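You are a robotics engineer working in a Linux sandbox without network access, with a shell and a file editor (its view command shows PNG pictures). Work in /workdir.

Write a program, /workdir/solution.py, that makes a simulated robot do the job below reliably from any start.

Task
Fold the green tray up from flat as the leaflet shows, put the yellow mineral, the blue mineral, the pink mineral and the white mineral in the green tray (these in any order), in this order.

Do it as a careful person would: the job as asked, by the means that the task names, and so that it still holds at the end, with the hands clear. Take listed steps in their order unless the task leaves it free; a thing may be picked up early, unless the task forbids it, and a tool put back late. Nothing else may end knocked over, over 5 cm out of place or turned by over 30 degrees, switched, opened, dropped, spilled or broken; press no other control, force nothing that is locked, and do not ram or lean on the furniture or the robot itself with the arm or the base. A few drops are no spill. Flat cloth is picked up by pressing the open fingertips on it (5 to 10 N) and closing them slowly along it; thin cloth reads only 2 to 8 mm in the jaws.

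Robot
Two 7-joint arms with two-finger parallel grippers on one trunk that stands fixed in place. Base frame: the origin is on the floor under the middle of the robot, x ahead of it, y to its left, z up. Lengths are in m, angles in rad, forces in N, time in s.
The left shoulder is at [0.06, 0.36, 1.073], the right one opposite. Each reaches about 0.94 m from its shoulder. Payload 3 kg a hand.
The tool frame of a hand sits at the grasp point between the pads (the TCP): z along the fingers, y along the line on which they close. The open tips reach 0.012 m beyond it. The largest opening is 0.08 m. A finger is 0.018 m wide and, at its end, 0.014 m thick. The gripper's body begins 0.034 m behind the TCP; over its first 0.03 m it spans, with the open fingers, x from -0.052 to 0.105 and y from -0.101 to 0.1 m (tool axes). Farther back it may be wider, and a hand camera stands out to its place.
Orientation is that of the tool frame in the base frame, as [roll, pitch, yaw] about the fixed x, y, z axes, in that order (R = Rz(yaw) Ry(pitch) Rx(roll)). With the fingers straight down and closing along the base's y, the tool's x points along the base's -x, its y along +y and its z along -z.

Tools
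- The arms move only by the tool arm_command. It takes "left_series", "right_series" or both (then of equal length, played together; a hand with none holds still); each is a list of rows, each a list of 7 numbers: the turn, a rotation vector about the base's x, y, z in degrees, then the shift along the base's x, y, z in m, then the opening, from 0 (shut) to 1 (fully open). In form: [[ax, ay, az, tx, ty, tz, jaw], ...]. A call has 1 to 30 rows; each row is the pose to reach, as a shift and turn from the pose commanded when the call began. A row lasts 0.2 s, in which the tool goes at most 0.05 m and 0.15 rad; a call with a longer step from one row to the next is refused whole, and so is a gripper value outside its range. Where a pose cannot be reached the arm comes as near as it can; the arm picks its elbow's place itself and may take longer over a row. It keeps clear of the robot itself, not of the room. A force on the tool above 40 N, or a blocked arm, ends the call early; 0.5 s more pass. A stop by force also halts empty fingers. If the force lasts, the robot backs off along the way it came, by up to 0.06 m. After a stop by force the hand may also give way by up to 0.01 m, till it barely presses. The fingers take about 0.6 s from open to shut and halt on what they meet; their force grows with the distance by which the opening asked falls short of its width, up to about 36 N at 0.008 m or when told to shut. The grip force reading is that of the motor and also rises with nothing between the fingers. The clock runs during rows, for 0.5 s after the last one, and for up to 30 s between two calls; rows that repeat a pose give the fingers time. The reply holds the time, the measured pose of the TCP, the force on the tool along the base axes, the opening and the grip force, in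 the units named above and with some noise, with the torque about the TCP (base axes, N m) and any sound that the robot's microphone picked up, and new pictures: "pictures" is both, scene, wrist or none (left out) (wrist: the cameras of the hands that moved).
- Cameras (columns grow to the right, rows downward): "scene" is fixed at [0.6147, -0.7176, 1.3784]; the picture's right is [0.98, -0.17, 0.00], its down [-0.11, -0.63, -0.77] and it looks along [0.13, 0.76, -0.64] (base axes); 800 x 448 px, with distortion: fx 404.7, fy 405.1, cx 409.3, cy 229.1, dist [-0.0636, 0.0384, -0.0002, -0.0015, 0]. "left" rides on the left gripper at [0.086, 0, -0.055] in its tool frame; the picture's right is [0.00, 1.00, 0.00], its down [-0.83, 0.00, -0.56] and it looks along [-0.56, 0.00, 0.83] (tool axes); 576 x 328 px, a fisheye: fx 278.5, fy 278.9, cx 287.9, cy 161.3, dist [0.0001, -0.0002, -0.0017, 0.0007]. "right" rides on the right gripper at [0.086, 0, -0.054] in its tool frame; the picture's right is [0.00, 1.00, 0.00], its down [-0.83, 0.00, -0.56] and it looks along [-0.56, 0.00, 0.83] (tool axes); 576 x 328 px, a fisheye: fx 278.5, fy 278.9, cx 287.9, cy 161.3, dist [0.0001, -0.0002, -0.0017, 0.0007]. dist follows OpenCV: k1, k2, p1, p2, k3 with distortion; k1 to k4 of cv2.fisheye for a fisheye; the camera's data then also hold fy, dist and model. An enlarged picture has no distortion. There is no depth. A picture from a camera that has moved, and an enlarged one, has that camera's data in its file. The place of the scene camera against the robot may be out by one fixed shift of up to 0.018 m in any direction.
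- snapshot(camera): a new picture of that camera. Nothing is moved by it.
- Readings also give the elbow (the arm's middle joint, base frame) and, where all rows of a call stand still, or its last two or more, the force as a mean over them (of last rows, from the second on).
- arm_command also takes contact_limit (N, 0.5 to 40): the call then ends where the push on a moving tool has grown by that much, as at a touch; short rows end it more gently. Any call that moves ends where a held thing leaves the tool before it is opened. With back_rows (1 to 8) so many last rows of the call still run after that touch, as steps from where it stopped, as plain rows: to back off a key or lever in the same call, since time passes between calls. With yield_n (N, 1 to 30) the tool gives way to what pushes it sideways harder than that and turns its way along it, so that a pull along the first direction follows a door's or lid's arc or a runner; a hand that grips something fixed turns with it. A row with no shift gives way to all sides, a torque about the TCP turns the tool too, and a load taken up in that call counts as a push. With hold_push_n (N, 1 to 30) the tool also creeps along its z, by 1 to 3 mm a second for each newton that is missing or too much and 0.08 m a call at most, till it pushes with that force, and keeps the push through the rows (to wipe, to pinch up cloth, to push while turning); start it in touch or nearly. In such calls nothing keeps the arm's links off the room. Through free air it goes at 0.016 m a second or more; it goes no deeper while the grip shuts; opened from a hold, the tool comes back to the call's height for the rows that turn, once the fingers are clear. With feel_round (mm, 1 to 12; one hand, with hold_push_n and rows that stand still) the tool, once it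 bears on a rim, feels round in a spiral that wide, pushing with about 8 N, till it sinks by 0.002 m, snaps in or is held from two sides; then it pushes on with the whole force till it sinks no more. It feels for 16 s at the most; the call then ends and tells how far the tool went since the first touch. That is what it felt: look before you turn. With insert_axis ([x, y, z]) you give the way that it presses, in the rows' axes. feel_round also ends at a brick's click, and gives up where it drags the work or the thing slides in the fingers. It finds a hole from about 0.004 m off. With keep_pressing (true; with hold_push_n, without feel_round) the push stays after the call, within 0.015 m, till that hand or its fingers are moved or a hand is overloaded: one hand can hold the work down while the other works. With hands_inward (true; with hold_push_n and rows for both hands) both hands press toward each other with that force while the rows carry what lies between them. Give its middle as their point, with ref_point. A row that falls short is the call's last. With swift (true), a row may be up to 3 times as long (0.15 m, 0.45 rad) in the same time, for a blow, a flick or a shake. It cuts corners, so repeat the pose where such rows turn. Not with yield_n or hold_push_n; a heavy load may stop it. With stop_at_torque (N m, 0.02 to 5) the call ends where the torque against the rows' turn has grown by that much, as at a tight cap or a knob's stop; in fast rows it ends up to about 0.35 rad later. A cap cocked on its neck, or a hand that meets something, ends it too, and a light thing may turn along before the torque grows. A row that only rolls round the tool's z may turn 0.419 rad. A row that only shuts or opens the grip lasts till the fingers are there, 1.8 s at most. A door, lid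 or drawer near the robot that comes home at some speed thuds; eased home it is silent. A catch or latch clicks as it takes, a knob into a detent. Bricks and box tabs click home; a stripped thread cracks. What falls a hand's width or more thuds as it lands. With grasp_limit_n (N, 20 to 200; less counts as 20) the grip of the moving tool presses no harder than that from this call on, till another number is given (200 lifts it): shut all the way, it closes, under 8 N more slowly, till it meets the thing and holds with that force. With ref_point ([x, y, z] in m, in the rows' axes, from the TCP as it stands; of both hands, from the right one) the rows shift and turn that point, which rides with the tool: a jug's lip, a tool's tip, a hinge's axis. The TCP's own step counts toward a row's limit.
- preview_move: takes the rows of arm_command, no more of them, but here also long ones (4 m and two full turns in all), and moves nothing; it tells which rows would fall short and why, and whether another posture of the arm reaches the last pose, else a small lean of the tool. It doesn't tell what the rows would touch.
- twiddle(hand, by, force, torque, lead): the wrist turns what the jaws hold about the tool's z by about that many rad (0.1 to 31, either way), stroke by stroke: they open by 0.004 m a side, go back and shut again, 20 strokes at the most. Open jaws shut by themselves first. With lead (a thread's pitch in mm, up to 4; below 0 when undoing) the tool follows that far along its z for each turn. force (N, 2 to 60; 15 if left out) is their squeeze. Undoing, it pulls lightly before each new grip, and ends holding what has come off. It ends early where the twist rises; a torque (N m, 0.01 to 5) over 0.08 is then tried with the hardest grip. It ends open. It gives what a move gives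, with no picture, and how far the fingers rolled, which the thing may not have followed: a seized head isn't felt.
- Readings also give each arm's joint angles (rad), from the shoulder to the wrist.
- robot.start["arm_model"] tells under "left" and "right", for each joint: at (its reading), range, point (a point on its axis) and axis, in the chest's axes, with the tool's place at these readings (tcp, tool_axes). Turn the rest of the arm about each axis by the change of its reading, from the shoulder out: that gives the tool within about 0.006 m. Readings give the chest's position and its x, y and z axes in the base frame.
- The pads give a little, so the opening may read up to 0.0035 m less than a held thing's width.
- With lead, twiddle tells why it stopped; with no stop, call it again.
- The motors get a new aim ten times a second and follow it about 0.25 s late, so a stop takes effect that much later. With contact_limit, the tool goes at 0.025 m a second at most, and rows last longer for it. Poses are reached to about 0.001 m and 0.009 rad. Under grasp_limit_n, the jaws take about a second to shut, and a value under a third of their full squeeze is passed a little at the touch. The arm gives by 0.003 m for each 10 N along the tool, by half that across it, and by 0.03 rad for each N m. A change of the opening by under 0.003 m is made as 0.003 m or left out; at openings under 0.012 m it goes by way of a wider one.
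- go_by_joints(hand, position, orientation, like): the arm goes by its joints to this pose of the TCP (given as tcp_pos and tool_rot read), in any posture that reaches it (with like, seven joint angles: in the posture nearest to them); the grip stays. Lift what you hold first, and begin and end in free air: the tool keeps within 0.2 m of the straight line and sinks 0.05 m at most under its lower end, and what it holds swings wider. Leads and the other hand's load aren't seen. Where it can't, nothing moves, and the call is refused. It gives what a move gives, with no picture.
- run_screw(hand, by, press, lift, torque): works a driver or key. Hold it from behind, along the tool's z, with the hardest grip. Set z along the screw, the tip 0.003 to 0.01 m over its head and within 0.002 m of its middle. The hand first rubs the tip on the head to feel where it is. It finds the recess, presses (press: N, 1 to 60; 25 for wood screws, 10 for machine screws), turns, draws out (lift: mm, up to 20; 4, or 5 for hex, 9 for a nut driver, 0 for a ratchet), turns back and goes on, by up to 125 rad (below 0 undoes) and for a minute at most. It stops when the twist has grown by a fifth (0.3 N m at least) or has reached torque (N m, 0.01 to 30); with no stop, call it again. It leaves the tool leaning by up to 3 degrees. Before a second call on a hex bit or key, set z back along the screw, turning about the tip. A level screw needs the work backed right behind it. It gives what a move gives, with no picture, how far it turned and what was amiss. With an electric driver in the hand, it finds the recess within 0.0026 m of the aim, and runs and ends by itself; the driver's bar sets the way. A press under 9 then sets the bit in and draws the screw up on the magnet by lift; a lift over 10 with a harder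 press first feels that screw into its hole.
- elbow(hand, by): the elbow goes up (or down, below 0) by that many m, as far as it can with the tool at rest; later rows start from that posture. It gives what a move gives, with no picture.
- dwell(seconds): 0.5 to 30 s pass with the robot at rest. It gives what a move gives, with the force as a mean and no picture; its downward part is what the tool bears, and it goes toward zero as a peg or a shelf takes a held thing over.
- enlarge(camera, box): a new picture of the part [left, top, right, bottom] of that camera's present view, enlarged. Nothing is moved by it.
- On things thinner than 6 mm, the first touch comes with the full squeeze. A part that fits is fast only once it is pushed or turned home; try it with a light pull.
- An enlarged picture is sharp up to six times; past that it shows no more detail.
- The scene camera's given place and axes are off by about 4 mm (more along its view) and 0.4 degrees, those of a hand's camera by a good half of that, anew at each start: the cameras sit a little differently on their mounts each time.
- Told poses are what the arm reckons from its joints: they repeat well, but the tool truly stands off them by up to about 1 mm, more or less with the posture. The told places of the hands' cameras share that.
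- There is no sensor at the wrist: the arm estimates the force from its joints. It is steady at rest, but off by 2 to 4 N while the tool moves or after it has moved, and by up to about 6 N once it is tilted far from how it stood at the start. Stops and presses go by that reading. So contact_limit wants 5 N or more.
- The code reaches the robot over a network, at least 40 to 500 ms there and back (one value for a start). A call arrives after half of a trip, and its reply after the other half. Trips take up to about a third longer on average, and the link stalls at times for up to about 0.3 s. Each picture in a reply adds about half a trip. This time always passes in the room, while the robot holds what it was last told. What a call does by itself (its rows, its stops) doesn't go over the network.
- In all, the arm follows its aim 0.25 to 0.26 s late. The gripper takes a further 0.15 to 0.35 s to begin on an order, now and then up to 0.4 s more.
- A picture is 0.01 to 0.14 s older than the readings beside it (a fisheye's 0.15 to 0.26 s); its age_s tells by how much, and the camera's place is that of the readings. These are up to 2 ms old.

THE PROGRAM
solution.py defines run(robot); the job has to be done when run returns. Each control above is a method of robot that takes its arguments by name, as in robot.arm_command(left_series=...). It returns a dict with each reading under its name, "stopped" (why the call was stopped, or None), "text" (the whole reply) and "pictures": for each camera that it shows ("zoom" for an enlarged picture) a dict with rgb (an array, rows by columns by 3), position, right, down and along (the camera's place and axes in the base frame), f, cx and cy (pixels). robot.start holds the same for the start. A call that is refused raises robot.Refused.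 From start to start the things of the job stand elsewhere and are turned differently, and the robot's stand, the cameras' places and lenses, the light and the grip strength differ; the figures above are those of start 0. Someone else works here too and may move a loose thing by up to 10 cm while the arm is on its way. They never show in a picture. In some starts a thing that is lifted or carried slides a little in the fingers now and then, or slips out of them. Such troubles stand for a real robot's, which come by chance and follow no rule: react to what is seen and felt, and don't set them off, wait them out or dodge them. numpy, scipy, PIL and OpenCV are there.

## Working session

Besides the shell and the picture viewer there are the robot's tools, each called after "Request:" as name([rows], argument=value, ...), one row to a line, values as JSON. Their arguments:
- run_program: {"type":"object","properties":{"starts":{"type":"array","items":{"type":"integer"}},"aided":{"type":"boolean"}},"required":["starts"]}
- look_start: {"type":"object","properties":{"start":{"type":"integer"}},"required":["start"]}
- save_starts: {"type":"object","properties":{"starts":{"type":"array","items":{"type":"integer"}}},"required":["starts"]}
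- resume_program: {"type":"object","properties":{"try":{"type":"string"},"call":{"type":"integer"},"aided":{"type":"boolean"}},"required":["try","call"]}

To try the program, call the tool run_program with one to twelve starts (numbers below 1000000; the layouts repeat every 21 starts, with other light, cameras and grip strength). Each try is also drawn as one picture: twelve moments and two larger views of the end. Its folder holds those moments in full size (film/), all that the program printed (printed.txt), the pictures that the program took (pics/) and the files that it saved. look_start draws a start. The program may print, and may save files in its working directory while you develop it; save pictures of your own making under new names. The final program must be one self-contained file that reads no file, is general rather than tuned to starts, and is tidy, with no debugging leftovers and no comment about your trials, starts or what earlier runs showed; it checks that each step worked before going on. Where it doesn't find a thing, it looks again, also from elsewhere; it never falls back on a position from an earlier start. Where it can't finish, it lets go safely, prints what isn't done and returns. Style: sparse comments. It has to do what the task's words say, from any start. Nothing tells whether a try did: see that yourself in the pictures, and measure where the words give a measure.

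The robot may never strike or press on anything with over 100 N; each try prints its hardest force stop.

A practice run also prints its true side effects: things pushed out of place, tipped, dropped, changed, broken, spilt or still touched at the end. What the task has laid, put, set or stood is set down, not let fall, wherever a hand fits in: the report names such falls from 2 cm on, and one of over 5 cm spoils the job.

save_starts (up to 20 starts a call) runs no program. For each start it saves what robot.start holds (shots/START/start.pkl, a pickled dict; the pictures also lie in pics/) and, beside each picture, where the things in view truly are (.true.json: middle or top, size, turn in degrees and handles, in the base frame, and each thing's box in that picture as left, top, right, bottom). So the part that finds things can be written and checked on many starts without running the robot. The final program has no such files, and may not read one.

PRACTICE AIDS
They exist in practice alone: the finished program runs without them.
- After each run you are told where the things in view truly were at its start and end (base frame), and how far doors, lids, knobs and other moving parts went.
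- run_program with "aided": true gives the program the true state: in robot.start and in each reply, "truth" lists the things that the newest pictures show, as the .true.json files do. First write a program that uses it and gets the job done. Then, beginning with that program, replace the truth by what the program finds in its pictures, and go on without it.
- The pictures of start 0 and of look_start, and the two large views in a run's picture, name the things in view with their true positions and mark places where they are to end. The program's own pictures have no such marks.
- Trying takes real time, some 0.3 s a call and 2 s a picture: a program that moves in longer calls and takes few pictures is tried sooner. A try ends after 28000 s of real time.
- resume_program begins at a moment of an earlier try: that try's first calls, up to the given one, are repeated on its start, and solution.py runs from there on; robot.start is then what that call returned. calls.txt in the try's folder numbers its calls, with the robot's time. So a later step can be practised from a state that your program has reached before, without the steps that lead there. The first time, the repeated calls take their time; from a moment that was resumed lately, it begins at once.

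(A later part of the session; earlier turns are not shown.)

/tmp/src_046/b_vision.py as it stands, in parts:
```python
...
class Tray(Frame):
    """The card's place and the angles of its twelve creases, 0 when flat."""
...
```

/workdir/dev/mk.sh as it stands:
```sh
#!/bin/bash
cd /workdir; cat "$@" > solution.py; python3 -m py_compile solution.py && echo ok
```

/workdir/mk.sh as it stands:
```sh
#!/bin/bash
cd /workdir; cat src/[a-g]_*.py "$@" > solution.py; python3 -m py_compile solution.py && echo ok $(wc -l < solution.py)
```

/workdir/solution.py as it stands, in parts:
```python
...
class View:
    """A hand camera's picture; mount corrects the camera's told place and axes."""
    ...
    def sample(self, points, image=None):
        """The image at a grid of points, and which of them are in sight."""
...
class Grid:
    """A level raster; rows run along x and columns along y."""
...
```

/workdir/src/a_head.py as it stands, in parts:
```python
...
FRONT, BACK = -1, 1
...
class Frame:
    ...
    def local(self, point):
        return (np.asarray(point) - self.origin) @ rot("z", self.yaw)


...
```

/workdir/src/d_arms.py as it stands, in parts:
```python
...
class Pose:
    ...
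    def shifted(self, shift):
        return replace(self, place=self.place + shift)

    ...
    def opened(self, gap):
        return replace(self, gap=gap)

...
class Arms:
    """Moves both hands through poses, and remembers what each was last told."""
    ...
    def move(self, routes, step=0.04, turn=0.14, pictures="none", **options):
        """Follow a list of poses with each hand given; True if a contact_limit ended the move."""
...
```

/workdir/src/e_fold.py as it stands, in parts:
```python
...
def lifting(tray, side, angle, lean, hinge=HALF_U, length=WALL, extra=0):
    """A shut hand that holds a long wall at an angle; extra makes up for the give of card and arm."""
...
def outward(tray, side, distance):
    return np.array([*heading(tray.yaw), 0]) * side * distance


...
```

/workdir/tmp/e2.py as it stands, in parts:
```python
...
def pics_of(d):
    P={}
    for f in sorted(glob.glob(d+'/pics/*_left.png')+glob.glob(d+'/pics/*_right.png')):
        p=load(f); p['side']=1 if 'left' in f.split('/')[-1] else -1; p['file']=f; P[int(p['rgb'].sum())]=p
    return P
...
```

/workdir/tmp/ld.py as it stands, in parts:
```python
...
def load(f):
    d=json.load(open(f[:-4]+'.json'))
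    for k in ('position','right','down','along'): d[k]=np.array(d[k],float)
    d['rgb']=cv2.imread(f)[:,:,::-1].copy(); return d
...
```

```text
truly, parts that move: green tray right front ear turns from 90 (shut) to 0 (open) degrees: 0 at the start, -18.3 to 153.5 on the way, 89.5 at the end; green tray left front ear turns from 90 (shut) to 0 (open) degrees: 0 at the start, -18.3 to 152.3 on the way, 89.5 at the end; green tray right inner wall turns from 90 (shut) to 0 (open) degrees: 0 at the start, 0 to 106 on the way, 89.7 at the end; green tray right wall top turns from 90 (shut) to 0 (open) degrees: 0 at the start, 0 to 99.8 on the way, 89.4 at the end; green tray right outer wall turns from 90 (shut) to 0 (open) degrees: 0 at the start, 0 to 90.6 on the way, 89.4 at the end; green tray left inner wall turns from 90 (shut) to 0 (open) degrees: 0 at the start, 0 to 109.8 on the way, 91 at the end; green tray left wall top turns from 90 (shut) to 0 (open) degrees: 0 at the start, 0 to 98.7 on the way, 88.2 at the end; green tray front wall turns from 90 (shut) to 0 (open) degrees: 0 at the start, -0.3 to 142.5 on the way, 89.4 at the end
The tray is folded and holds all four minerals.

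start 43: the program ran to its end; ended at 898 s after 306 calls; force stops 0; side effects: none; picture: runs/074_start43/film.png
truly, at the start (base frame, m): green tray middle [0.68, -0.069, 0.741], turned -61.0 degrees; yellow mineral middle [0.555, 0.264, 0.758], turned -85.0 degrees; green tray inside top [0.683, -0.067, 0.743], turned -61.0 degrees; blue mineral middle [0.811, 0.196, 0.759], turned -123.0 degrees; pink mineral middle [0.612, -0.345, 0.759], turned -78.0 degrees; white mineral middle [0.711, -0.302, 0.759], turned -62.0 degrees; green tray left inner wall middle [0.596, 0.081, 0.741], turned to 0.0 degrees (shut 90.0, open 0.0); green tray left wall top middle [0.609, 0.057, 0.741], turned to 0.0 degrees (shut 90.0, open 0.0); green tray left outer wall middle [0.622, 0.033, 0.741], turned to 0.0 degrees (shut 90.0, open 0.0); green tray left back ear middle [0.696, 0.074, 0.741], turned to 0.0 degrees (shut 90.0, open 0.0); green tray left front ear middle [0.549, -0.008, 0.741], turned to 0.0 degrees (shut 90.0, open 0.0); green tray right front ear middle [0.663, -0.212, 0.741], turned to 0.0 degrees (shut 90.0, open 0.0); green tray back wall middle [0.754, -0.028, 0.741], turned to -0.0 degrees (shut 90.0, open 0.0); green tray front wall middle [0.605, -0.111, 0.741], turned to 0.0 degrees (shut 90.0, open 0.0); green tray right inner wall middle [0.763, -0.219, 0.741], turned to 0.0 degrees (shut 90.0, open 0.0); green tray right wall top middle [0.75, -0.196, 0.741], turned to 0.0 degrees (shut 90.0, open 0.0)
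truly, at the end (base frame, m): green tray middle [0.621, -0.043, 0.741], turned -90.0 degrees; yellow mineral middle [0.648, -0.042, 0.761], turned -87.0 degrees; green tray inside top [0.625, -0.043, 0.743], turned -90.0 degrees; blue mineral middle [0.593, -0.042, 0.762], turned -91.0 degrees; pink mineral middle [0.621, -0.093, 0.762], turned 0.0 degrees; white mineral middle [0.622, 0.007, 0.762], turned 0.0 degrees; green tray right wall top middle [0.621, -0.133, 0.79], turned to 89.5 degrees (shut 90.0, open 0.0); green tray left wall top middle [0.621, 0.048, 0.79], turned to 88.2 degrees (shut 90.0, open 0.0); green tray right outer wall middle [0.621, -0.136, 0.766], turned to 89.4 degrees (shut 90.0, open 0.0); green tray right inner wall middle [0.621, -0.129, 0.766], turned to 89.6 degrees (shut 90.0, open 0.0); green tray left outer wall middle [0.621, 0.051, 0.766], turned to 89.4 degrees (shut 90.0, open 0.0); green tray left inner wall middle [0.621, 0.044, 0.766], turned to 90.9 degrees (shut 90.0, open 0.0); green tray front wall middle [0.56, -0.043, 0.766], turned to 89.4 degrees (shut 90.0, open 0.0); green tray back wall middle [0.683, -0.043, 0.766], turned to 89.4 degrees (shut 90.0, open 0.0)
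truly, parts that move: green tray left inner wall turns from 90 (shut) to 0 (open) degrees: 0 at the start, 0 to 108.8 on the way, 90.9 at the end; green tray left wall top turns from 90 (shut) to 0 (open) degrees: 0 at the start, 0 to 99.1 on the way, 88.2 at the end; green tray left outer wall turns from 90 (shut) to 0 (open) degrees: 0 at the start, 0 to 91.3 on the way, 89.4 at the end; green tray left back ear turns from 90 (shut) to 0 (open) degrees: 0 at the start, -20.5 to 153.1 on the way, 89.5 at the end; green tray left front ear turns from 90 (shut) to 0 (open) degrees: 0 at the start, -20.8 to 153.6 on the way, 89.5 at the end; green tray right front ear turns from 90 (shut) to 0 (open) degrees: 0 at the start, -20.8 to 153.6 on the way, 89.5 at the end; green tray back wall turns from 90 (shut) to 0 (open) degrees: -0 at the start, -0 to 143.3 on the way, 89.4 at the end; green tray front wall turns from 90 (shut) to 0 (open) degrees: 0 at the start, -0.4 to 143.4 on the way, 89.4 at the end
Trying to put the blue mineral in the tray: a finger came down on something.
The tray is folded and holds all four minerals.

start 44: the program ran to its end; ended at 781 s after 310 calls; force stops 0; side effects: none; picture: runs/074_start44/film.png
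truly, at the start (base frame, m): green tray middle [0.693, -0.039, 0.741], turned -54.0 degrees; yellow mineral middle [0.628, 0.283, 0.758], turned -55.0 degrees; green tray inside top [0.696, -0.037, 0.743], turned -54.0 degrees; blue mineral middle [0.854, 0.174, 0.759], turned -137.0 degrees; pink mineral middle [0.648, -0.351, 0.759], turned -105.0 degrees; white mineral middle [0.752, -0.311, 0.759], turned -91.0 degrees; green tray right front ear middle [0.694, -0.183, 0.741], turned to 0.0 degrees (shut 90.0, open 0.0); green tray left inner wall middle [0.591, 0.099, 0.741], turned to 0.0 degrees (shut 90.0, open 0.0); green tray left wall top middle [0.607, 0.078, 0.741], turned to 0.0 degrees (shut 90.0, open 0.0); green tray front wall middle [0.624, -0.09, 0.741], turned to 0.0 degrees (shut 90.0, open 0.0); green tray left back ear middle [0.692, 0.105, 0.741], turned to 0.0 degrees (shut 90.0, open 0.0); green tray left outer wall middle [0.623, 0.056, 0.741], turned to 0.0 degrees (shut 90.0, open 0.0); green tray right outer wall middle [0.763, -0.134, 0.741], turned to 0.0 degrees (shut 90.0, open 0.0); green tray right wall top middle [0.779, -0.156, 0.741], turned to 0.0 degrees (shut 90.0, open 0.0); green tray right inner wall middle [0.795, -0.177, 0.741], turned to 0.0 degrees (shut 90.0, open 0.0); green tray left front ear middle [0.556, 0.005, 0.741], turned to 0.0 degrees (shut 90.0, open 0.0)
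truly, at the end (base frame, m): green tray middle [0.617, -0.044, 0.741], turned -89.0 degrees; yellow mineral middle [0.642, -0.044, 0.761], turned -88.0 degrees; green tray inside top [0.621, -0.044, 0.743], turned -89.0 degrees; blue mineral middle [0.588, -0.045, 0.762], turned -179.0 degrees; pink mineral middle [0.619, -0.095, 0.762], turned 1.0 degrees; white mineral middle [0.617, 0.004, 0.762], turned 0.0 degrees; green tray right wall top middle [0.618, -0.134, 0.79], turned to 90.0 degrees (shut 90.0, open 0.0); green tray left wall top middle [0.615, 0.046, 0.79], turned to 88.5 degrees (shut 90.0, open 0.0); green tray right outer wall middle [0.618, -0.137, 0.766], turned to 89.4 degrees (shut 90.0, open 0.0); green tray right inner wall middle [0.618, -0.13, 0.766], turned to 89.1 degrees (shut 90.0, open 0.0); green tray left outer wall middle [0.615, 0.05, 0.766], turned to 89.4 degrees (shut 90.0, open 0.0); green tray left inner wall middle [0.616, 0.043, 0.766], turned to 90.6 degrees (shut 90.0, open 0.0); green tray front wall middle [0.555, -0.045, 0.766], turned to 89.4 degrees (shut 90.0, open 0.0); green tray back wall middle [0.679, -0.043, 0.766], turned to 89.4 degrees (shut 90.0, open 0.0)
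truly, parts that move: green tray right front ear turns from 90 (shut) to 0 (open) degrees: 0 at the start, -20.4 to 153.6 on the way, 89.5 at the end; green tray left inner wall turns from 90 (shut) to 0 (open) degrees: 0 at the start, 0 to 109.5 on the way, 90.6 at the end; green tray left wall top turns from 90 (shut) to 0 (open) degrees: 0 at the start, 0 to 98.9 on the way, 88.5 at the end; green tray front wall turns from 90 (shut) to 0 (open) degrees: 0 at the start, -0.3 to 143.3 on the way, 89.4 at the end; green tray left back ear turns from 90 (shut) to 0 (open) degrees: 0 at the start, -19.1 to 150.7 on the way, 89.5 at the end; green tray left outer wall turns from 90 (shut) to 0 (open) degrees: 0 at the start, 0 to 90.9 on the way, 89.4 at the end; green tray right outer wall turns from 90 (shut) to 0 (open) degrees: 0 at the start, 0 to 90.6 on the way, 89.4 at the end; green tray right wall top turns from 90 (shut) to 0 (open) degrees: 0 at the start, 0 to 99.7 on the way, 90 at the end
The tray is folded and holds all four minerals.

start 45: the program ran to its end; ended at 925 s after 342 calls; force stops 0; side effects: none; picture: runs/074_start45/film.png
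truly, at the start (base frame, m): green tray middle [0.693, -0.069, 0.741], turned -76.0 degrees; yellow mineral middle [0.687, 0.261, 0.758], turned -109.0 degrees; green tray inside top [0.697, -0.068, 0.743], turned -76.0 degrees; blue mineral middle [0.802, 0.24, 0.759], turned -131.0 degrees; pink mineral middle [0.594, -0.311, 0.759], turned -77.0 degrees; white mineral middle [0.756, -0.285, 0.759], turned -97.0 degrees; green tray left inner wall middle [0.652, 0.098, 0.741], turned to 0.0 degrees (shut 90.0, open 0.0); green tray left wall top middle [0.659, 0.072, 0.741], turned to 0.0 degrees (shut 90.0, open 0.0); green tray left outer wall middle [0.665, 0.046, 0.741], turned to 0.0 degrees (shut 90.0, open 0.0); green tray left front ear middle [0.583, 0.025, 0.741], turned to 0.0 degrees (shut 90.0, open 0.0); green tray left back ear middle [0.747, 0.065, 0.741], turned to 0.0 degrees (shut 90.0, open 0.0); green tray right front ear middle [0.638, -0.202, 0.741], turned to 0.0 degrees (shut 90.0, open 0.0); green tray front wall middle [0.609, -0.089, 0.741], turned to 0.0 degrees (shut 90.0, open 0.0); green tray back wall middle [0.776, -0.049, 0.741], turned to -0.0 degrees (shut 90.0, open 0.0); green tray right outer wall middle [0.72, -0.183, 0.741], turned to 0.0 degrees (shut 90.0, open 0.0); green tray right wall top middle [0.727, -0.21, 0.741], turned to 0.0 degrees (shut 90.0, open 0.0)
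truly, at the end (base frame, m): green tray middle [0.615, -0.045, 0.741], turned -90.0 degrees; yellow mineral middle [0.642, -0.047, 0.761], turned -90.0 degrees; green tray inside top [0.619, -0.045, 0.743], turned -90.0 degrees; blue mineral middle [0.59, -0.044, 0.762], turned -92.0 degrees; pink mineral middle [0.615, -0.094, 0.762], turned -2.0 degrees; white mineral middle [0.616, 0.007, 0.762], turned -1.0 degrees; green tray right wall top middle [0.615, -0.135, 0.79], turned to 90.5 degrees (shut 90.0, open 0.0); green tray left wall top middle [0.616, 0.045, 0.79], turned to 88.4 degrees (shut 90.0, open 0.0); green tray right outer wall middle [0.615, -0.139, 0.766], turned to 89.4 degrees (shut 90.0, open 0.0); green tray right front ear middle [0.58, -0.135, 0.765], turned to 89.5 degrees (shut 90.0, open 0.0); green tray right inner wall middle [0.615, -0.131, 0.766], turned to 88.6 degrees (shut 90.0, open 0.0); green tray left outer wall middle [0.616, 0.048, 0.766], turned to 89.4 degrees (shut 90.0, open 0.0); green tray left inner wall middle [0.616, 0.041, 0.766], turned to 90.8 degrees (shut 90.0, open 0.0); green tray front wall middle [0.554, -0.045, 0.766], turned to 89.4 degrees (shut 90.0, open 0.0); green tray back wall middle [0.677, -0.046, 0.766], turned to 89.4 degrees (shut 90.0, open 0.0)
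truly, parts that move: green tray left inner wall turns from 90 (shut) to 0 (open) degrees: 0 at the start, 0 to 110.3 on the way, 90.8 at the end; green tray left wall top turns from 90 (shut) to 0 (open) degrees: 0 at the start, 0 to 98.4 on the way, 88.4 at the end; green tray left outer wall turns from 90 (shut) to 0 (open) degrees: 0 at the start, 0 to 91.6 on the way, 89.4 at the end; green tray left front ear turns from 90 (shut) to 0 (open) degrees: 0 at the start, -19.7 to 154.3 on the way, 89.5 at the end; green tray left back ear turns from 90 (shut) to 0 (open) degrees: 0 at the start, -23.3 to 151.4 on the way, 89.5 at the end; green tray right front ear turns from 90 (shut) to 0 (open) degrees: 0 at the start, -19.7 to 151.8 on the way, 89.5 at the end; green tray front wall turns from 90 (shut) to 0 (open) degrees: 0 at the start, -0.3 to 143 on the way, 89.4 at the end; green tray back wall turns from 90 (shut) to 0 (open) degrees: -0 at the start, -0 to 144.3 on the way, 89.4 at the end
Trying to put the pink mineral in the tray: what the hand held got away.
The tray is folded and holds all four minerals.

start 50: the program ran to its end; ended at 854 s after 307 calls; force stops 0; side effects: none; picture: runs/074_start50/film.png
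truly, at the start (base frame, m): green tray middle [0.739, -0.076, 0.741], turned -93.0 degrees; yellow mineral middle [0.639, 0.184, 0.758], turned -66.0 degrees; green tray inside top [0.743, -0.076, 0.743], turned -93.0 degrees; blue mineral middle [0.716, 0.217, 0.759], turned -123.0 degrees; pink mineral middle [0.686, -0.376, 0.759], turned -64.0 degrees; white mineral middle [0.81, -0.362, 0.759], turned -50.0 degrees; green tray left inner wall middle [0.748, 0.096, 0.741], turned to 0.0 degrees (shut 90.0, open 0.0); green tray left front ear middle [0.661, 0.046, 0.741], turned to 0.0 degrees (shut 90.0, open 0.0); green tray left wall top middle [0.747, 0.069, 0.741], turned to 0.0 degrees (shut 90.0, open 0.0); green tray left outer wall middle [0.745, 0.042, 0.741], turned to 0.0 degrees (shut 90.0, open 0.0); green tray left back ear middle [0.83, 0.037, 0.741], turned to 0.0 degrees (shut 90.0, open 0.0); green tray right front ear middle [0.649, -0.188, 0.741], turned to 0.0 degrees (shut 90.0, open 0.0); green tray front wall middle [0.653, -0.071, 0.741], turned to 0.0 degrees (shut 90.0, open 0.0); tray leaflet middle [0.995, 0.076, 0.873], turned -88.0 degrees; green tray right inner wall middle [0.73, -0.247, 0.741], turned to 0.0 degrees (shut 90.0, open 0.0); green tray right wall top middle [0.731, -0.22, 0.741], turned to 0.0 degrees (shut 90.0, open 0.0)
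truly, at the end (base frame, m): green tray middle [0.621, -0.049, 0.741], turned -90.0 degrees; yellow mineral middle [0.649, -0.049, 0.761], turned -178.0 degrees; green tray inside top [0.625, -0.049, 0.743], turned -90.0 degrees; blue mineral middle [0.592, -0.049, 0.762], turned -92.0 degrees; pink mineral middle [0.62, -0.099, 0.762], turned 0.0 degrees; white mineral middle [0.62, 0.002, 0.762], turned 1.0 degrees; green tray right wall top middle [0.621, -0.139, 0.79], turned to 89.6 degrees (shut 90.0, open 0.0); green tray left wall top middle [0.621, 0.042, 0.79], turned to 88.5 degrees (shut 90.0, open 0.0); green tray right outer wall middle [0.621, -0.142, 0.766], turned to 89.4 degrees (shut 90.0, open 0.0); green tray right inner wall middle [0.621, -0.135, 0.766], turned to 89.5 degrees (shut 90.0, open 0.0); green tray left outer wall middle [0.621, 0.045, 0.766], turned to 89.4 degrees (shut 90.0, open 0.0); green tray left inner wall middle [0.621, 0.038, 0.766], turned to 90.6 degrees (shut 90.0, open 0.0); green tray front wall middle [0.559, -0.048, 0.766], turned to 89.4 degrees (shut 90.0, open 0.0); green tray back wall middle [0.683, -0.049, 0.766], turned to 89.4 degrees (shut 90.0, open 0.0)
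truly, parts that move: green tray left inner wall turns from 90 (shut) to 0 (open) degrees: 0 at the start, 0 to 109.8 on the way, 90.6 at the end; green tray left front ear turns from 90 (shut) to 0 (open) degrees: 0 at the start, -22.3 to 153.4 on the way, 89.5 at the end; green tray left wall top turns from 90 (shut) to 0 (open) degrees: 0 at the start, 0 to 98.9 on the way, 88.5 at the end; green tray left outer wall turns from 90 (shut) to 0 (open) degrees: 0 at the start, 0 to 91.6 on the way, 89.4 at the end; green tray left back ear turns from 90 (shut) to 0 (open) degrees: 0 at the start, -16.3 to 149.5 on the way, 89.5 at the end; green tray right front ear turns from 90 (shut) to 0 (open) degrees: 0 at the start, -22.3 to 152.1 on the way, 89.5 at the end; green tray front wall turns from 90 (shut) to 0 (open) degrees: 0 at the start, -0.3 to 144 on the way, 89.4 at the end; green tray right inner wall turns from 90 (shut) to 0 (open) degrees: 0 at the start, 0 to 106.8 on the way, 89.5 at the end
Trying to put the blue mineral in the tray: the jaws have not got its base.
The tray is folded and holds all four minerals.

start 53: the program ran to its end; ended at 831 s after 328 calls; force stops 0; side effects: none; picture: runs/074_start53/film.png
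truly, at the start (base frame, m): green tray middle [0.728, -0.084, 0.741], turned -68.0 degrees; yellow mineral middle [0.592, 0.171, 0.758], turned -103.0 degrees; green tray inside top [0.732, -0.082, 0.743], turned -68.0 degrees; blue mineral middle [0.636, 0.266, 0.759], turned -121.0 degrees; pink mineral middle [0.609, -0.329, 0.759], turned -108.0 degrees; white mineral middle [0.909, -0.312, 0.759], turned -48.0 degrees; green tray left inner wall middle [0.663, 0.075, 0.741], turned to 0.0 degrees (shut 90.0, open 0.0); green tray left wall top middle [0.673, 0.05, 0.741], turned to 0.0 degrees (shut 90.0, open 0.0); green tray left outer wall middle [0.684, 0.025, 0.741], turned to 0.0 degrees (shut 90.0, open 0.0); green tray left back ear middle [0.762, 0.057, 0.741], turned to 0.0 degrees (shut 90.0, open 0.0); green tray left front ear middle [0.606, -0.008, 0.741], turned to 0.0 degrees (shut 90.0, open 0.0); green tray front wall middle [0.649, -0.116, 0.741], turned to 0.0 degrees (shut 90.0, open 0.0); green tray right front ear middle [0.695, -0.224, 0.741], turned to 0.0 degrees (shut 90.0, open 0.0); green tray back wall middle [0.808, -0.051, 0.741], turned to -0.0 degrees (shut 90.0, open 0.0); tray leaflet middle [1.009, 0.062, 0.873], turned -89.0 degrees; green tray right outer wall middle [0.773, -0.192, 0.741], turned to 0.0 degrees (shut 90.0, open 0.0)
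truly, at the end (base frame, m): green tray middle [0.62, -0.043, 0.741], turned -91.0 degrees; yellow mineral middle [0.647, -0.043, 0.761], turned -2.0 degrees; green tray inside top [0.624, -0.043, 0.743], turned -91.0 degrees; blue mineral middle [0.592, -0.041, 0.762], turned -92.0 degrees; pink mineral middle [0.62, -0.095, 0.762], turned -1.0 degrees; white mineral middle [0.624, 0.005, 0.762], turned 0.0 degrees; green tray right wall top middle [0.618, -0.133, 0.79], turned to 90.4 degrees (shut 90.0, open 0.0); green tray left wall top middle [0.622, 0.047, 0.79], turned to 88.3 degrees (shut 90.0, open 0.0); green tray right outer wall middle [0.618, -0.136, 0.766], turned to 89.4 degrees (shut 90.0, open 0.0); green tray right inner wall middle [0.618, -0.129, 0.766], turned to 88.7 degrees (shut 90.0, open 0.0); green tray left outer wall middle [0.622, 0.051, 0.766], turned to 89.4 degrees (shut 90.0, open 0.0); green tray left inner wall middle [0.622, 0.043, 0.766], turned to 90.9 degrees (shut 90.0, open 0.0); green tray front wall middle [0.559, -0.042, 0.766], turned to 89.4 degrees (shut 90.0, open 0.0); green tray back wall middle [0.682, -0.044, 0.766], turned to 89.4 degrees (shut 90.0, open 0.0)
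truly, parts that move: green tray left inner wall turns from 90 (shut) to 0 (open) degrees: 0 at the start, 0 to 110.8 on the way, 90.9 at the end; green tray left wall top turns from 90 (shut) to 0 (open) degrees: 0 at the start, 0 to 94.6 on the way, 88.3 at the end; green tray left outer wall turns from 90 (shut) to 0 (open) degrees: 0 at the start, 0 to 92.2 on the way, 89.4 at the end; green tray left back ear turns from 90 (shut) to 0 (open) degrees: 0 at the start, -17.7 to 151.5 on the way, 89.5 at the end; green tray left front ear turns from 90 (shut) to 0 (open) degrees: 0 at the start, -18.2 to 151.9 on the way, 89.5 at the end; green tray front wall turns from 90 (shut) to 0 (open) degrees: 0 at the start, -0.2 to 142.5 on the way, 89.4 at the end; green tray right front ear turns from 90 (shut) to 0 (open) degrees: 0 at the start, -18.2 to 153.5 on the way, 89.5 at the end; green tray back wall turns from 90 (shut) to 0 (open) degrees: -0 at the start, -0 to 142.3 on the way, 89.4 at the end
The tray is folded and holds all four minerals.

start 58: the program ran to its end; ended at 827 s after 289 calls; force stops 0; side effects: none; picture: runs/074_start58/film.png
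truly, at the start (base frame, m): green tray middle [0.737, -0.031, 0.741], turned -95.0 degrees; yellow mineral middle [0.653, 0.224, 0.758], turned -118.0 degrees; green tray inside top [0.741, -0.031, 0.743], turned -95.0 degrees; blue mineral middle [0.816, 0.25, 0.759], turned -109.0 degrees; pink mineral middle [0.602, -0.316, 0.759], turned -114.0 degrees; white mineral middle [0.791, -0.348, 0.759], turned -101.0 degrees; green tray left front ear middle [0.663, 0.093, 0.741], turned to 0.0 degrees (shut 90.0, open 0.0); green tray left inner wall middle [0.752, 0.141, 0.741], turned to 0.0 degrees (shut 90.0, open 0.0); green tray left wall top middle [0.749, 0.114, 0.741], turned to 0.0 degrees (shut 90.0, open 0.0); green tray left outer wall middle [0.747, 0.086, 0.741], turned to 0.0 degrees (shut 90.0, open 0.0); green tray front wall middle [0.651, -0.023, 0.741], turned to 0.0 degrees (shut 90.0, open 0.0); green tray left back ear middle [0.831, 0.079, 0.741], turned to 0.0 degrees (shut 90.0, open 0.0); green tray right front ear middle [0.642, -0.14, 0.741], turned to 0.0 degrees (shut 90.0, open 0.0); green tray back wall middle [0.822, -0.038, 0.741], turned to -0.0 degrees (shut 90.0, open 0.0); green tray right inner wall middle [0.722, -0.202, 0.741], turned to 0.0 degrees (shut 90.0, open 0.0); green tray right wall top middle [0.724, -0.175, 0.741], turned to 0.0 degrees (shut 90.0, open 0.0)
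truly, at the end (base frame, m): green tray middle [0.619, -0.046, 0.741], turned -90.0 degrees; yellow mineral middle [0.645, -0.046, 0.761], turned -91.0 degrees; green tray inside top [0.623, -0.046, 0.743], turned -90.0 degrees; blue mineral middle [0.593, -0.045, 0.762], turned -91.0 degrees; pink mineral middle [0.621, -0.097, 0.762], turned 0.0 degrees; white mineral middle [0.621, 0.003, 0.762], turned 1.0 degrees; green tray right wall top middle [0.619, -0.137, 0.79], turned to 89.7 degrees (shut 90.0, open 0.0); green tray left wall top middle [0.62, 0.044, 0.79], turned to 89.8 degrees (shut 90.0, open 0.0); green tray right outer wall middle [0.619, -0.14, 0.766], turned to 89.4 degrees (shut 90.0, open 0.0); green tray right inner wall middle [0.619, -0.133, 0.766], turned to 89.5 degrees (shut 90.0, open 0.0); green tray left outer wall middle [0.62, 0.047, 0.766], turned to 89.4 degrees (shut 90.0, open 0.0); green tray left front ear middle [0.585, 0.044, 0.765], turned to 89.5 degrees (shut 90.0, open 0.0); green tray left inner wall middle [0.62, 0.04, 0.766], turned to 89.3 degrees (shut 90.0, open 0.0); green tray front wall middle [0.557, -0.046, 0.766], turned to 89.4 degrees (shut 90.0, open 0.0); green tray back wall middle [0.681, -0.047, 0.766], turned to 89.4 degrees (shut 90.0, open 0.0)
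truly, parts that move: green tray left front ear turns from 90 (shut) to 0 (open) degrees: 0 at the start, -16.8 to 151.3 on the way, 89.5 at the end; green tray left inner wall turns from 90 (shut) to 0 (open) degrees: 0 at the start, 0 to 108.7 on the way, 89.3 at the end; green tray left wall top turns from 90 (shut) to 0 (open) degrees: 0 at the start, 0 to 99.4 on the way, 89.8 at the end; green tray left outer wall turns from 90 (shut) to 0 (open) degrees: 0 at the start, 0 to 91.3 on the way, 89.4 at the end; green tray front wall turns from 90 (shut) to 0 (open) degrees: 0 at the start, -0.3 to 141.9 on the way, 89.4 at the end; green tray left back ear turns from 90 (shut) to 0 (open) degrees: 0 at the start, -19.7 to 152.8 on the way, 89.5 at the end; green tray right front ear turns from 90 (shut) to 0 (open) degrees: 0 at the start, -16.8 to 152.5 on the way, 89.5 at the end; green tray back wall turns from 90 (shut) to 0 (open) degrees: -0 at the start, -0 to 143 on the way, 89.4 at the end
The tray is folded and holds all four minerals.

start 59: the program ran to its end; ended at 889 s after 305 calls; force stops 1, the hardest at 40 N; side effects: none; picture: runs/074_start59/film.png
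truly, at the start (base frame, m): green tray middle [0.719, -0.079, 0.741], turned -58.0 degrees; yellow mineral middle [0.692, 0.242, 0.758], turned -74.0 degrees; green tray inside top [0.723, -0.077, 0.743], turned -58.0 degrees; blue mineral middle [0.806, 0.27, 0.759], turned -119.0 degrees; pink mineral middle [0.567, -0.253, 0.759], turned -59.0 degrees; white mineral middle [0.713, -0.3, 0.759], turned -90.0 degrees; green tray right front ear middle [0.709, -0.222, 0.741], turned to 0.0 degrees (shut 90.0, open 0.0); green tray front wall middle [0.646, -0.123, 0.741], turned to 0.0 degrees (shut 90.0, open 0.0); green tray right outer wall middle [0.781, -0.179, 0.741], turned to 0.0 degrees (shut 90.0, open 0.0); green tray right wall top middle [0.795, -0.202, 0.741], turned to 0.0 degrees (shut 90.0, open 0.0); green tray right inner wall middle [0.809, -0.225, 0.741], turned to 0.0 degrees (shut 90.0, open 0.0); green tray left inner wall middle [0.63, 0.068, 0.741], turned to 0.0 degrees (shut 90.0, open 0.0); green tray left front ear middle [0.586, -0.023, 0.741], turned to 0.0 degrees (shut 90.0, open 0.0); green tray left wall top middle [0.644, 0.045, 0.741], turned to 0.0 degrees (shut 90.0, open 0.0); green tray left back ear middle [0.73, 0.065, 0.741], turned to 0.0 degrees (shut 90.0, open 0.0); green tray left outer wall middle [0.658, 0.021, 0.741], turned to 0.0 degrees (shut 90.0, open 0.0)
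truly, at the end (base frame, m): green tray middle [0.619, -0.041, 0.741], turned -90.0 degrees; yellow mineral middle [0.645, -0.04, 0.761], turned -92.0 degrees; green tray inside top [0.623, -0.041, 0.743], turned -90.0 degrees; blue mineral middle [0.593, -0.04, 0.762], turned -92.0 degrees; pink mineral middle [0.619, -0.092, 0.762], turned 0.0 degrees; white mineral middle [0.62, 0.008, 0.762], turned 0.0 degrees; green tray right wall top middle [0.618, -0.131, 0.79], turned to 89.7 degrees (shut 90.0, open 0.0); green tray left wall top middle [0.619, 0.049, 0.79], turned to 88.1 degrees (shut 90.0, open 0.0); green tray right outer wall middle [0.618, -0.135, 0.766], turned to 89.4 degrees (shut 90.0, open 0.0); green tray right inner wall middle [0.618, -0.127, 0.766], turned to 89.4 degrees (shut 90.0, open 0.0); green tray left outer wall middle [0.619, 0.053, 0.766], turned to 89.4 degrees (shut 90.0, open 0.0); green tray left inner wall middle [0.619, 0.045, 0.766], turned to 91.1 degrees (shut 90.0, open 0.0); green tray front wall middle [0.557, -0.041, 0.766], turned to 89.4 degrees (shut 90.0, open 0.0); green tray back wall middle [0.681, -0.041, 0.766], turned to 89.4 degrees (shut 90.0, open 0.0)
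truly, parts that move: green tray right front ear turns from 90 (shut) to 0 (open) degrees: 0 at the start, -17.1 to 154.7 on the way, 89.5 at the end; green tray front wall turns from 90 (shut) to 0 (open) degrees: 0 at the start, -0.3 to 142.1 on the way, 89.4 at the end; green tray right outer wall turns from 90 (shut) to 0 (open) degrees: 0 at the start, 0 to 90.6 on the way, 89.4 at the end; green tray right wall top turns from 90 (shut) to 0 (open) degrees: 0 at the start, 0 to 99.7 on the way, 89.7 at the end; green tray right inner wall turns from 90 (shut) to 0 (open) degrees: 0 at the start, 0 to 105.9 on the way, 89.4 at the end; green tray left inner wall turns from 90 (shut) to 0 (open) degrees: 0 at the start, 0 to 109.9 on the way, 91.1 at the end; green tray left front ear turns from 90 (shut) to 0 (open) degrees: 0 at the start, -17.1 to 153.7 on the way, 89.5 at the end; green tray left wall top turns from 90 (shut) to 0 (open) degrees: 0 at the start, 0 to 98.5 on the way, 88.1 at the end
Trying to raise the front wall: a hand met something.
The tray is folded and holds all four minerals.

start 61: the program ran to its end; ended at 862 s after 322 calls; force stops 0; side effects: none; picture: runs/074_start61/film.png
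truly, at the start (base frame, m): green tray middle [0.701, -0.092, 0.741], turned -103.0 degrees; yellow mineral middle [0.632, 0.218, 0.758], turned -74.0 degrees; green tray inside top [0.705, -0.092, 0.743], turned -103.0 degrees; blue mineral middle [0.764, 0.247, 0.759], turned -120.0 degrees; pink mineral middle [0.657, -0.324, 0.759], turned -79.0 degrees; white mineral middle [0.915, -0.279, 0.759], turned -89.0 degrees; green tray right front ear middle [0.593, -0.187, 0.741], turned to 0.0 degrees (shut 90.0, open 0.0); green tray right inner wall middle [0.663, -0.259, 0.741], turned to 0.0 degrees (shut 90.0, open 0.0); green tray right wall top middle [0.669, -0.233, 0.741], turned to 0.0 degrees (shut 90.0, open 0.0); green tray right outer wall middle [0.675, -0.206, 0.741], turned to 0.0 degrees (shut 90.0, open 0.0); green tray left inner wall middle [0.738, 0.076, 0.741], turned to 0.0 degrees (shut 90.0, open 0.0); green tray left front ear middle [0.644, 0.041, 0.741], turned to 0.0 degrees (shut 90.0, open 0.0); green tray left wall top middle [0.732, 0.05, 0.741], turned to 0.0 degrees (shut 90.0, open 0.0); green tray left outer wall middle [0.726, 0.023, 0.741], turned to 0.0 degrees (shut 90.0, open 0.0); green tray right back ear middle [0.758, -0.224, 0.741], turned to 0.0 degrees (shut 90.0, open 0.0); green tray front wall middle [0.617, -0.073, 0.741], turned to 0.0 degrees (shut 90.0, open 0.0)
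truly, at the end (base frame, m): green tray middle [0.618, -0.04, 0.741], turned -91.0 degrees; yellow mineral middle [0.645, -0.04, 0.761], turned -91.0 degrees; green tray inside top [0.622, -0.04, 0.743], turned -91.0 degrees; blue mineral middle [0.591, -0.038, 0.762], turned -94.0 degrees; pink mineral middle [0.617, -0.089, 0.762], turned -2.0 degrees; white mineral middle [0.62, 0.011, 0.762], turned -1.0 degrees; green tray right wall top middle [0.616, -0.13, 0.79], turned to 89.8 degrees (shut 90.0, open 0.0); green tray left wall top middle [0.619, 0.05, 0.79], turned to 87.9 degrees (shut 90.0, open 0.0); green tray right outer wall middle [0.616, -0.134, 0.766], turned to 89.4 degrees (shut 90.0, open 0.0); green tray right inner wall middle [0.616, -0.126, 0.766], turned to 89.4 degrees (shut 90.0, open 0.0); green tray left outer wall middle [0.619, 0.054, 0.766], turned to 89.4 degrees (shut 90.0, open 0.0); green tray left inner wall middle [0.619, 0.046, 0.766], turned to 91.2 degrees (shut 90.0, open 0.0); green tray front wall middle [0.556, -0.039, 0.766], turned to 89.4 degrees (shut 90.0, open 0.0); green tray back wall middle [0.679, -0.041, 0.766], turned to 89.4 degrees (shut 90.0, open 0.0)
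truly, parts that move: green tray right front ear turns from 90 (shut) to 0 (open) degrees: 0 at the start, -13.6 to 156.1 on the way, 89.5 at the end; green tray right inner wall turns from 90 (shut) to 0 (open) degrees: 0 at the start, 0 to 106.6 on the way, 89.4 at the end; green tray right wall top turns from 90 (shut) to 0 (open) degrees: 0 at the start, 0 to 99.6 on the way, 89.8 at the end; green tray right outer wall turns from 90 (shut) to 0 (open) degrees: 0 at the start, 0 to 90.6 on the way, 89.4 at the end; green tray left inner wall turns from 90 (shut) to 0 (open) degrees: 0 at the start, 0 to 110.2 on the way, 91.2 at the end; green tray left front ear turns from 90 (shut) to 0 (open) degrees: 0 at the start, -13.6 to 151.7 on the way, 89.5 at the end; green tray left wall top turns from 90 (shut) to 0 (open) degrees: 0 at the start, 0 to 97.8 on the way, 87.9 at the end; green tray left outer wall turns from 90 (shut) to 0 (open) degrees: 0 at the start, 0 to 92.4 on the way, 89.4 at the end
Trying to move the yellow mineral aside: the jaws have not got its base.
The tray is folded and holds all four minerals.

start 68: the program ran to its end; ended at 851 s after 326 calls; force stops 1, the hardest at 40 N; side effects: none; picture: runs/074_start68/film.png
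truly, at the start (base frame, m): green tray middle [0.734, -0.029, 0.741], turned -101.0 degrees; yellow mineral middle [0.587, 0.151, 0.758], turned -57.0 degrees; green tray inside top [0.738, -0.03, 0.743], turned -101.0 degrees; blue mineral middle [0.892, 0.123, 0.759], turned -85.0 degrees; pink mineral middle [0.6, -0.26, 0.759], turned -123.0 degrees; white mineral middle [0.747, -0.314, 0.759], turned -39.0 degrees; green tray left front ear middle [0.674, 0.102, 0.741], turned to 0.0 degrees (shut 90.0, open 0.0); green tray left inner wall middle [0.768, 0.139, 0.741], turned to 0.0 degrees (shut 90.0, open 0.0); green tray left wall top middle [0.762, 0.113, 0.741], turned to 0.0 degrees (shut 90.0, open 0.0); green tray left outer wall middle [0.757, 0.086, 0.741], turned to 0.0 degrees (shut 90.0, open 0.0); green tray front wall middle [0.65, -0.012, 0.741], turned to 0.0 degrees (shut 90.0, open 0.0); green tray left back ear middle [0.84, 0.069, 0.741], turned to 0.0 degrees (shut 90.0, open 0.0); green tray right front ear middle [0.629, -0.127, 0.741], turned to 0.0 degrees (shut 90.0, open 0.0); green tray right inner wall middle [0.7, -0.197, 0.741], turned to 0.0 degrees (shut 90.0, open 0.0); green tray right wall top middle [0.706, -0.171, 0.741], turned to 0.0 degrees (shut 90.0, open 0.0); green tray right outer wall middle [0.711, -0.144, 0.741], turned to 0.0 degrees (shut 90.0, open 0.0)
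truly, at the end (base frame, m): green tray middle [0.619, -0.042, 0.741], turned -89.0 degrees; yellow mineral middle [0.645, -0.041, 0.761], turned -87.0 degrees; green tray inside top [0.623, -0.042, 0.743], turned -89.0 degrees; blue mineral middle [0.593, -0.043, 0.762], turned -89.0 degrees; pink mineral middle [0.621, -0.094, 0.762], turned 1.0 degrees; white mineral middle [0.619, 0.007, 0.762], turned 91.0 degrees; green tray right wall top middle [0.622, -0.132, 0.79], turned to 88.5 degrees (shut 90.0, open 0.0); green tray left wall top middle [0.617, 0.048, 0.79], turned to 89.8 degrees (shut 90.0, open 0.0); green tray right outer wall middle [0.622, -0.135, 0.766], turned to 89.4 degrees (shut 90.0, open 0.0); green tray right inner wall middle [0.622, -0.128, 0.766], turned to 90.7 degrees (shut 90.0, open 0.0); green tray left outer wall middle [0.617, 0.052, 0.766], turned to 89.4 degrees (shut 90.0, open 0.0); green tray left inner wall middle [0.617, 0.045, 0.766], turned to 89.3 degrees (shut 90.0, open 0.0); green tray front wall middle [0.558, -0.043, 0.766], turned to 89.4 degrees (shut 90.0, open 0.0); green tray back wall middle [0.681, -0.04, 0.766], turned to 89.4 degrees (shut 90.0, open 0.0)
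truly, parts that move: green tray left front ear turns from 90 (shut) to 0 (open) degrees: 0 at the start, -19.1 to 155.2 on the way, 89.5 at the end; green tray left inner wall turns from 90 (shut) to 0 (open) degrees: 0 at the start, 0 to 100.3 on the way, 89.3 at the end; green tray left wall top turns from 90 (shut) to 0 (open) degrees: 0 at the start, 0 to 98.5 on the way, 89.8 at the end; green tray left outer wall turns from 90 (shut) to 0 (open) degrees: 0 at the start, 0 to 91.7 on the way, 89.4 at the end; green tray front wall turns from 90 (shut) to 0 (open) degrees: 0 at the start, -0.2 to 142.8 on the way, 89.4 at the end; green tray left back ear turns from 90 (shut) to 0 (open) degrees: 0 at the start, -16.4 to 150.9 on the way, 89.5 at the end; green tray right front ear turns from 90 (shut) to 0 (open) degrees: 0 at the start, -19.1 to 151.3 on the way, 89.5 at the end; green tray right inner wall turns from 90 (shut) to 0 (open) degrees: 0 at the start, 0 to 110.4 on the way, 90.7 at the end
Trying to raise the front wall: a hand met something.
Trying to put the white mineral in the tray: what the hand held got away.
The tray is folded and holds all four minerals.
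```

```bash
cd /workdir && python3 - <<'E'
import glob, json, numpy as np, cv2, sys, importlib.util
from PIL import Image
spec = importlib.util.spec_from_file_location('s','solution.py'); s = importlib.util.module_from_spec(spec); sys.modules['s']=s; spec.loader.exec_module(s)
tiles=[]
for d in sorted(glob.glob('runs/074_start*')):
    fs=sorted(glob.glob(d+'/pics/*_left.png'))[-2]
    p=json.load(open(fs[:-4]+'.json')); p['rgb']=np.array(Image.open(fs).convert('RGB'))
    g=s.Grid((0.618-0.1,-0.044-0.15),(0.618+0.1,-0.044+0.12),0.765,0.0009)
    im,_=s.View(p).sample(g.points)
    im=np.ascontiguousarray(np.clip(im[::-1,::-1]*1.4,0,255).astype(np.uint8))
    cv2.putText(im,d.split('start')[1],(4,16),0,0.55,(255,255,0),2)
    tiles.append(im)
Image.fromarray(np.vstack([np.hstack(tiles[i:i+4]) for i in (0,4,8)])).save('tmp/ends074.png')
E
grep -n -i "force on\|stopped\|met something" runs/069_start23/log.txt | cut -c1-260 | head -20
```

```text
6:    #6 t=16 arm_c R23 z=3.5 F=0,-3,1 g=56.0 |   stopped in row 11 (right hand): changed by as much as was asked; the commanded pose now lies on the row's line, as far a
112:    #92 t=236 arm_c L30 z=30.7 F=-2,2,-3 g=8.0 |   stopped in row 19 (right hand): passed its limit at 40 N (the readings are from after the stop); the commanded pose is n
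320:    #279 t=727 arm_c L14 z=5.6 F=0,0,0 g=37.6 |   stopped in row 14 (left hand): changed by as much as was asked; the commanded pose now lies on the row's line, as far al
```

View /workdir/tmp/ends074.png

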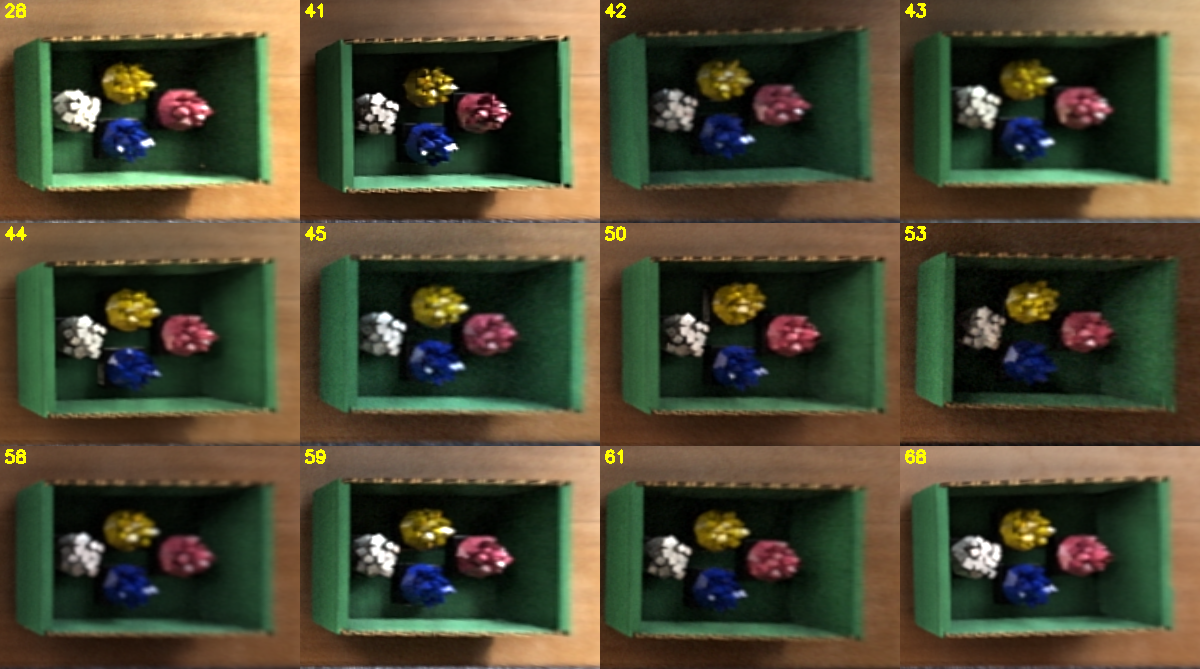

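```bash
cd /workdir && sed -n 100,116p runs/069_start23/log.txt | cut -c1-420; sed -n 1,87p src/z_debug.py | grep -n "RESUME\|_STOP" | head
```

```text
    #82 t=209 arm_c L14 z=-28.0 F=-0,1,-1 g=7.4 (R 21) |   
    #83 t=211 arm_c R8 z=54.3 F=-0,-1,-2 g=54.7 |   
    #84 t=216 arm_c L21 z=303.3 F=-0,-0,1 g=80.0 R21 z=303.3 F=-1,-1,-1 g=78.8 |   
    #85 t=217 go_by |   
LOOK views=2 cpu=0.4 0.5766,-0.0117,-48.5 est   0  23   0   0   0   0   0   0   0   0   0   0  y(0.712,0.283) b(0.798,0.175) p(0.716,-0.387) w(0.752,-0.309)
STEP raise the front wall after call 85 {}
    #86 t=222 arm_c L18 z=101.6 F=-1,0,-1 g=8.0 R18 z=134.3 F=-1,-1,0 g=55.9 |   
    #87 t=223 arm_c R3 z=64.8 F=0,-0,0 g=55.9 |   
    #88 t=226 arm_c R11 z=12.7 F=-0,-0,2 g=55.9 |   
    #89 t=228 arm_c R4 z=4.1 F=-4,-3,18 g=55.9 |   
    #90 t=229 arm_c L3 z=22.5 F=-1,2,-1 g=8.0 (R 18) |   
    #91 t=232 arm_c L11 z=-27.7 F=-1,1,-1 g=8.0 (R 18) |   
    #92 t=236 arm_c L30 z=30.7 F=-2,2,-3 g=8.0 |   stopped in row 19 (right hand): passed its limit at 40 N (the readings are from after the stop); the commanded pose is n
    #93 t=238 dwell |   
    #94 t=239 arm_c L3 z=30.2 F=-3,0,-2 g=23.0 |   
    #95 t=241 arm_c L5 z=85.5 F=-0,0,-2 g=23.0 |   
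    #96 t=242 arm_c R3 z=4.3 F=1,-1,0 g=70.9 |   
15:    def __init__(s, r): s.r = r; s.start = r.start; s.Refused = r.Refused; s.n = _RESUME['call'] if _RESUME else 0; _upd(r.start)
60:    if r and any(r[0].startswith(x) for x in _STOP): raise GiveUp('debug stop')
73:_STOP = []
80:_RESUME = None
83:    if not _RESUME: return _begin(s)
84:    s.mounts = {k: np.array(v) for k, v in _RESUME['mounts'].items()}; s.table = Table(*_RESUME['table']); _STEP[0] = 'resumed'
85:    s.clicks.update(_RESUME.get('clicks', {}))
86:    o, y, f = _RESUME['expected']; s.look(Tray(np.array(o), y, np.array(f)))
```

```bash
cd /workdir && cat > tmp/probe.py <<'E'

def run(robot):
    robot.start.setdefault("arm_model", {"left": {"point": [[0.06,0.36,0]]}, "right": {"point": [[0.06,-0.36,0]]}})
    arms = Arms(robot)
    arms.aim[1] = arms.aim[1].opened(0.008)
    tray = Tray(np.array([0.5766,-0.0117,0.7405]), -48.5, np.zeros(12))
    def at(angle):
        return lifting(tray, FRONT, angle, 25, extra=np.interp(angle, (30, 60, 136), (0, 0.003, 0.009)))
    print(arms.aim[1].place, at(0).shifted(outward(tray, FRONT, 0.03)).place)
    for a in (0, 20, 40, 50, 60, 65, 70, 75, 80, 85, 90):
        try:
            arms.move({1: [at(a)]*3}, step=0.008, pictures="both" if a in (70, 90) else "none")
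        except Setback as e:
            print(a, e, arms.reading["stopped"]); break
        r = arms.reading
        print(a, "L", r["left_wrist_force"], r["left_ft_torque"], "R", r["right_wrist_force"], r["right_ft_torque"], np.round(tray.local(r["right_tcp_pos"])*1000,1), r["left_elbow"], r["right_elbow"])
E
sh mk.sh tmp/probe.py
```

```text
ok 1309
```

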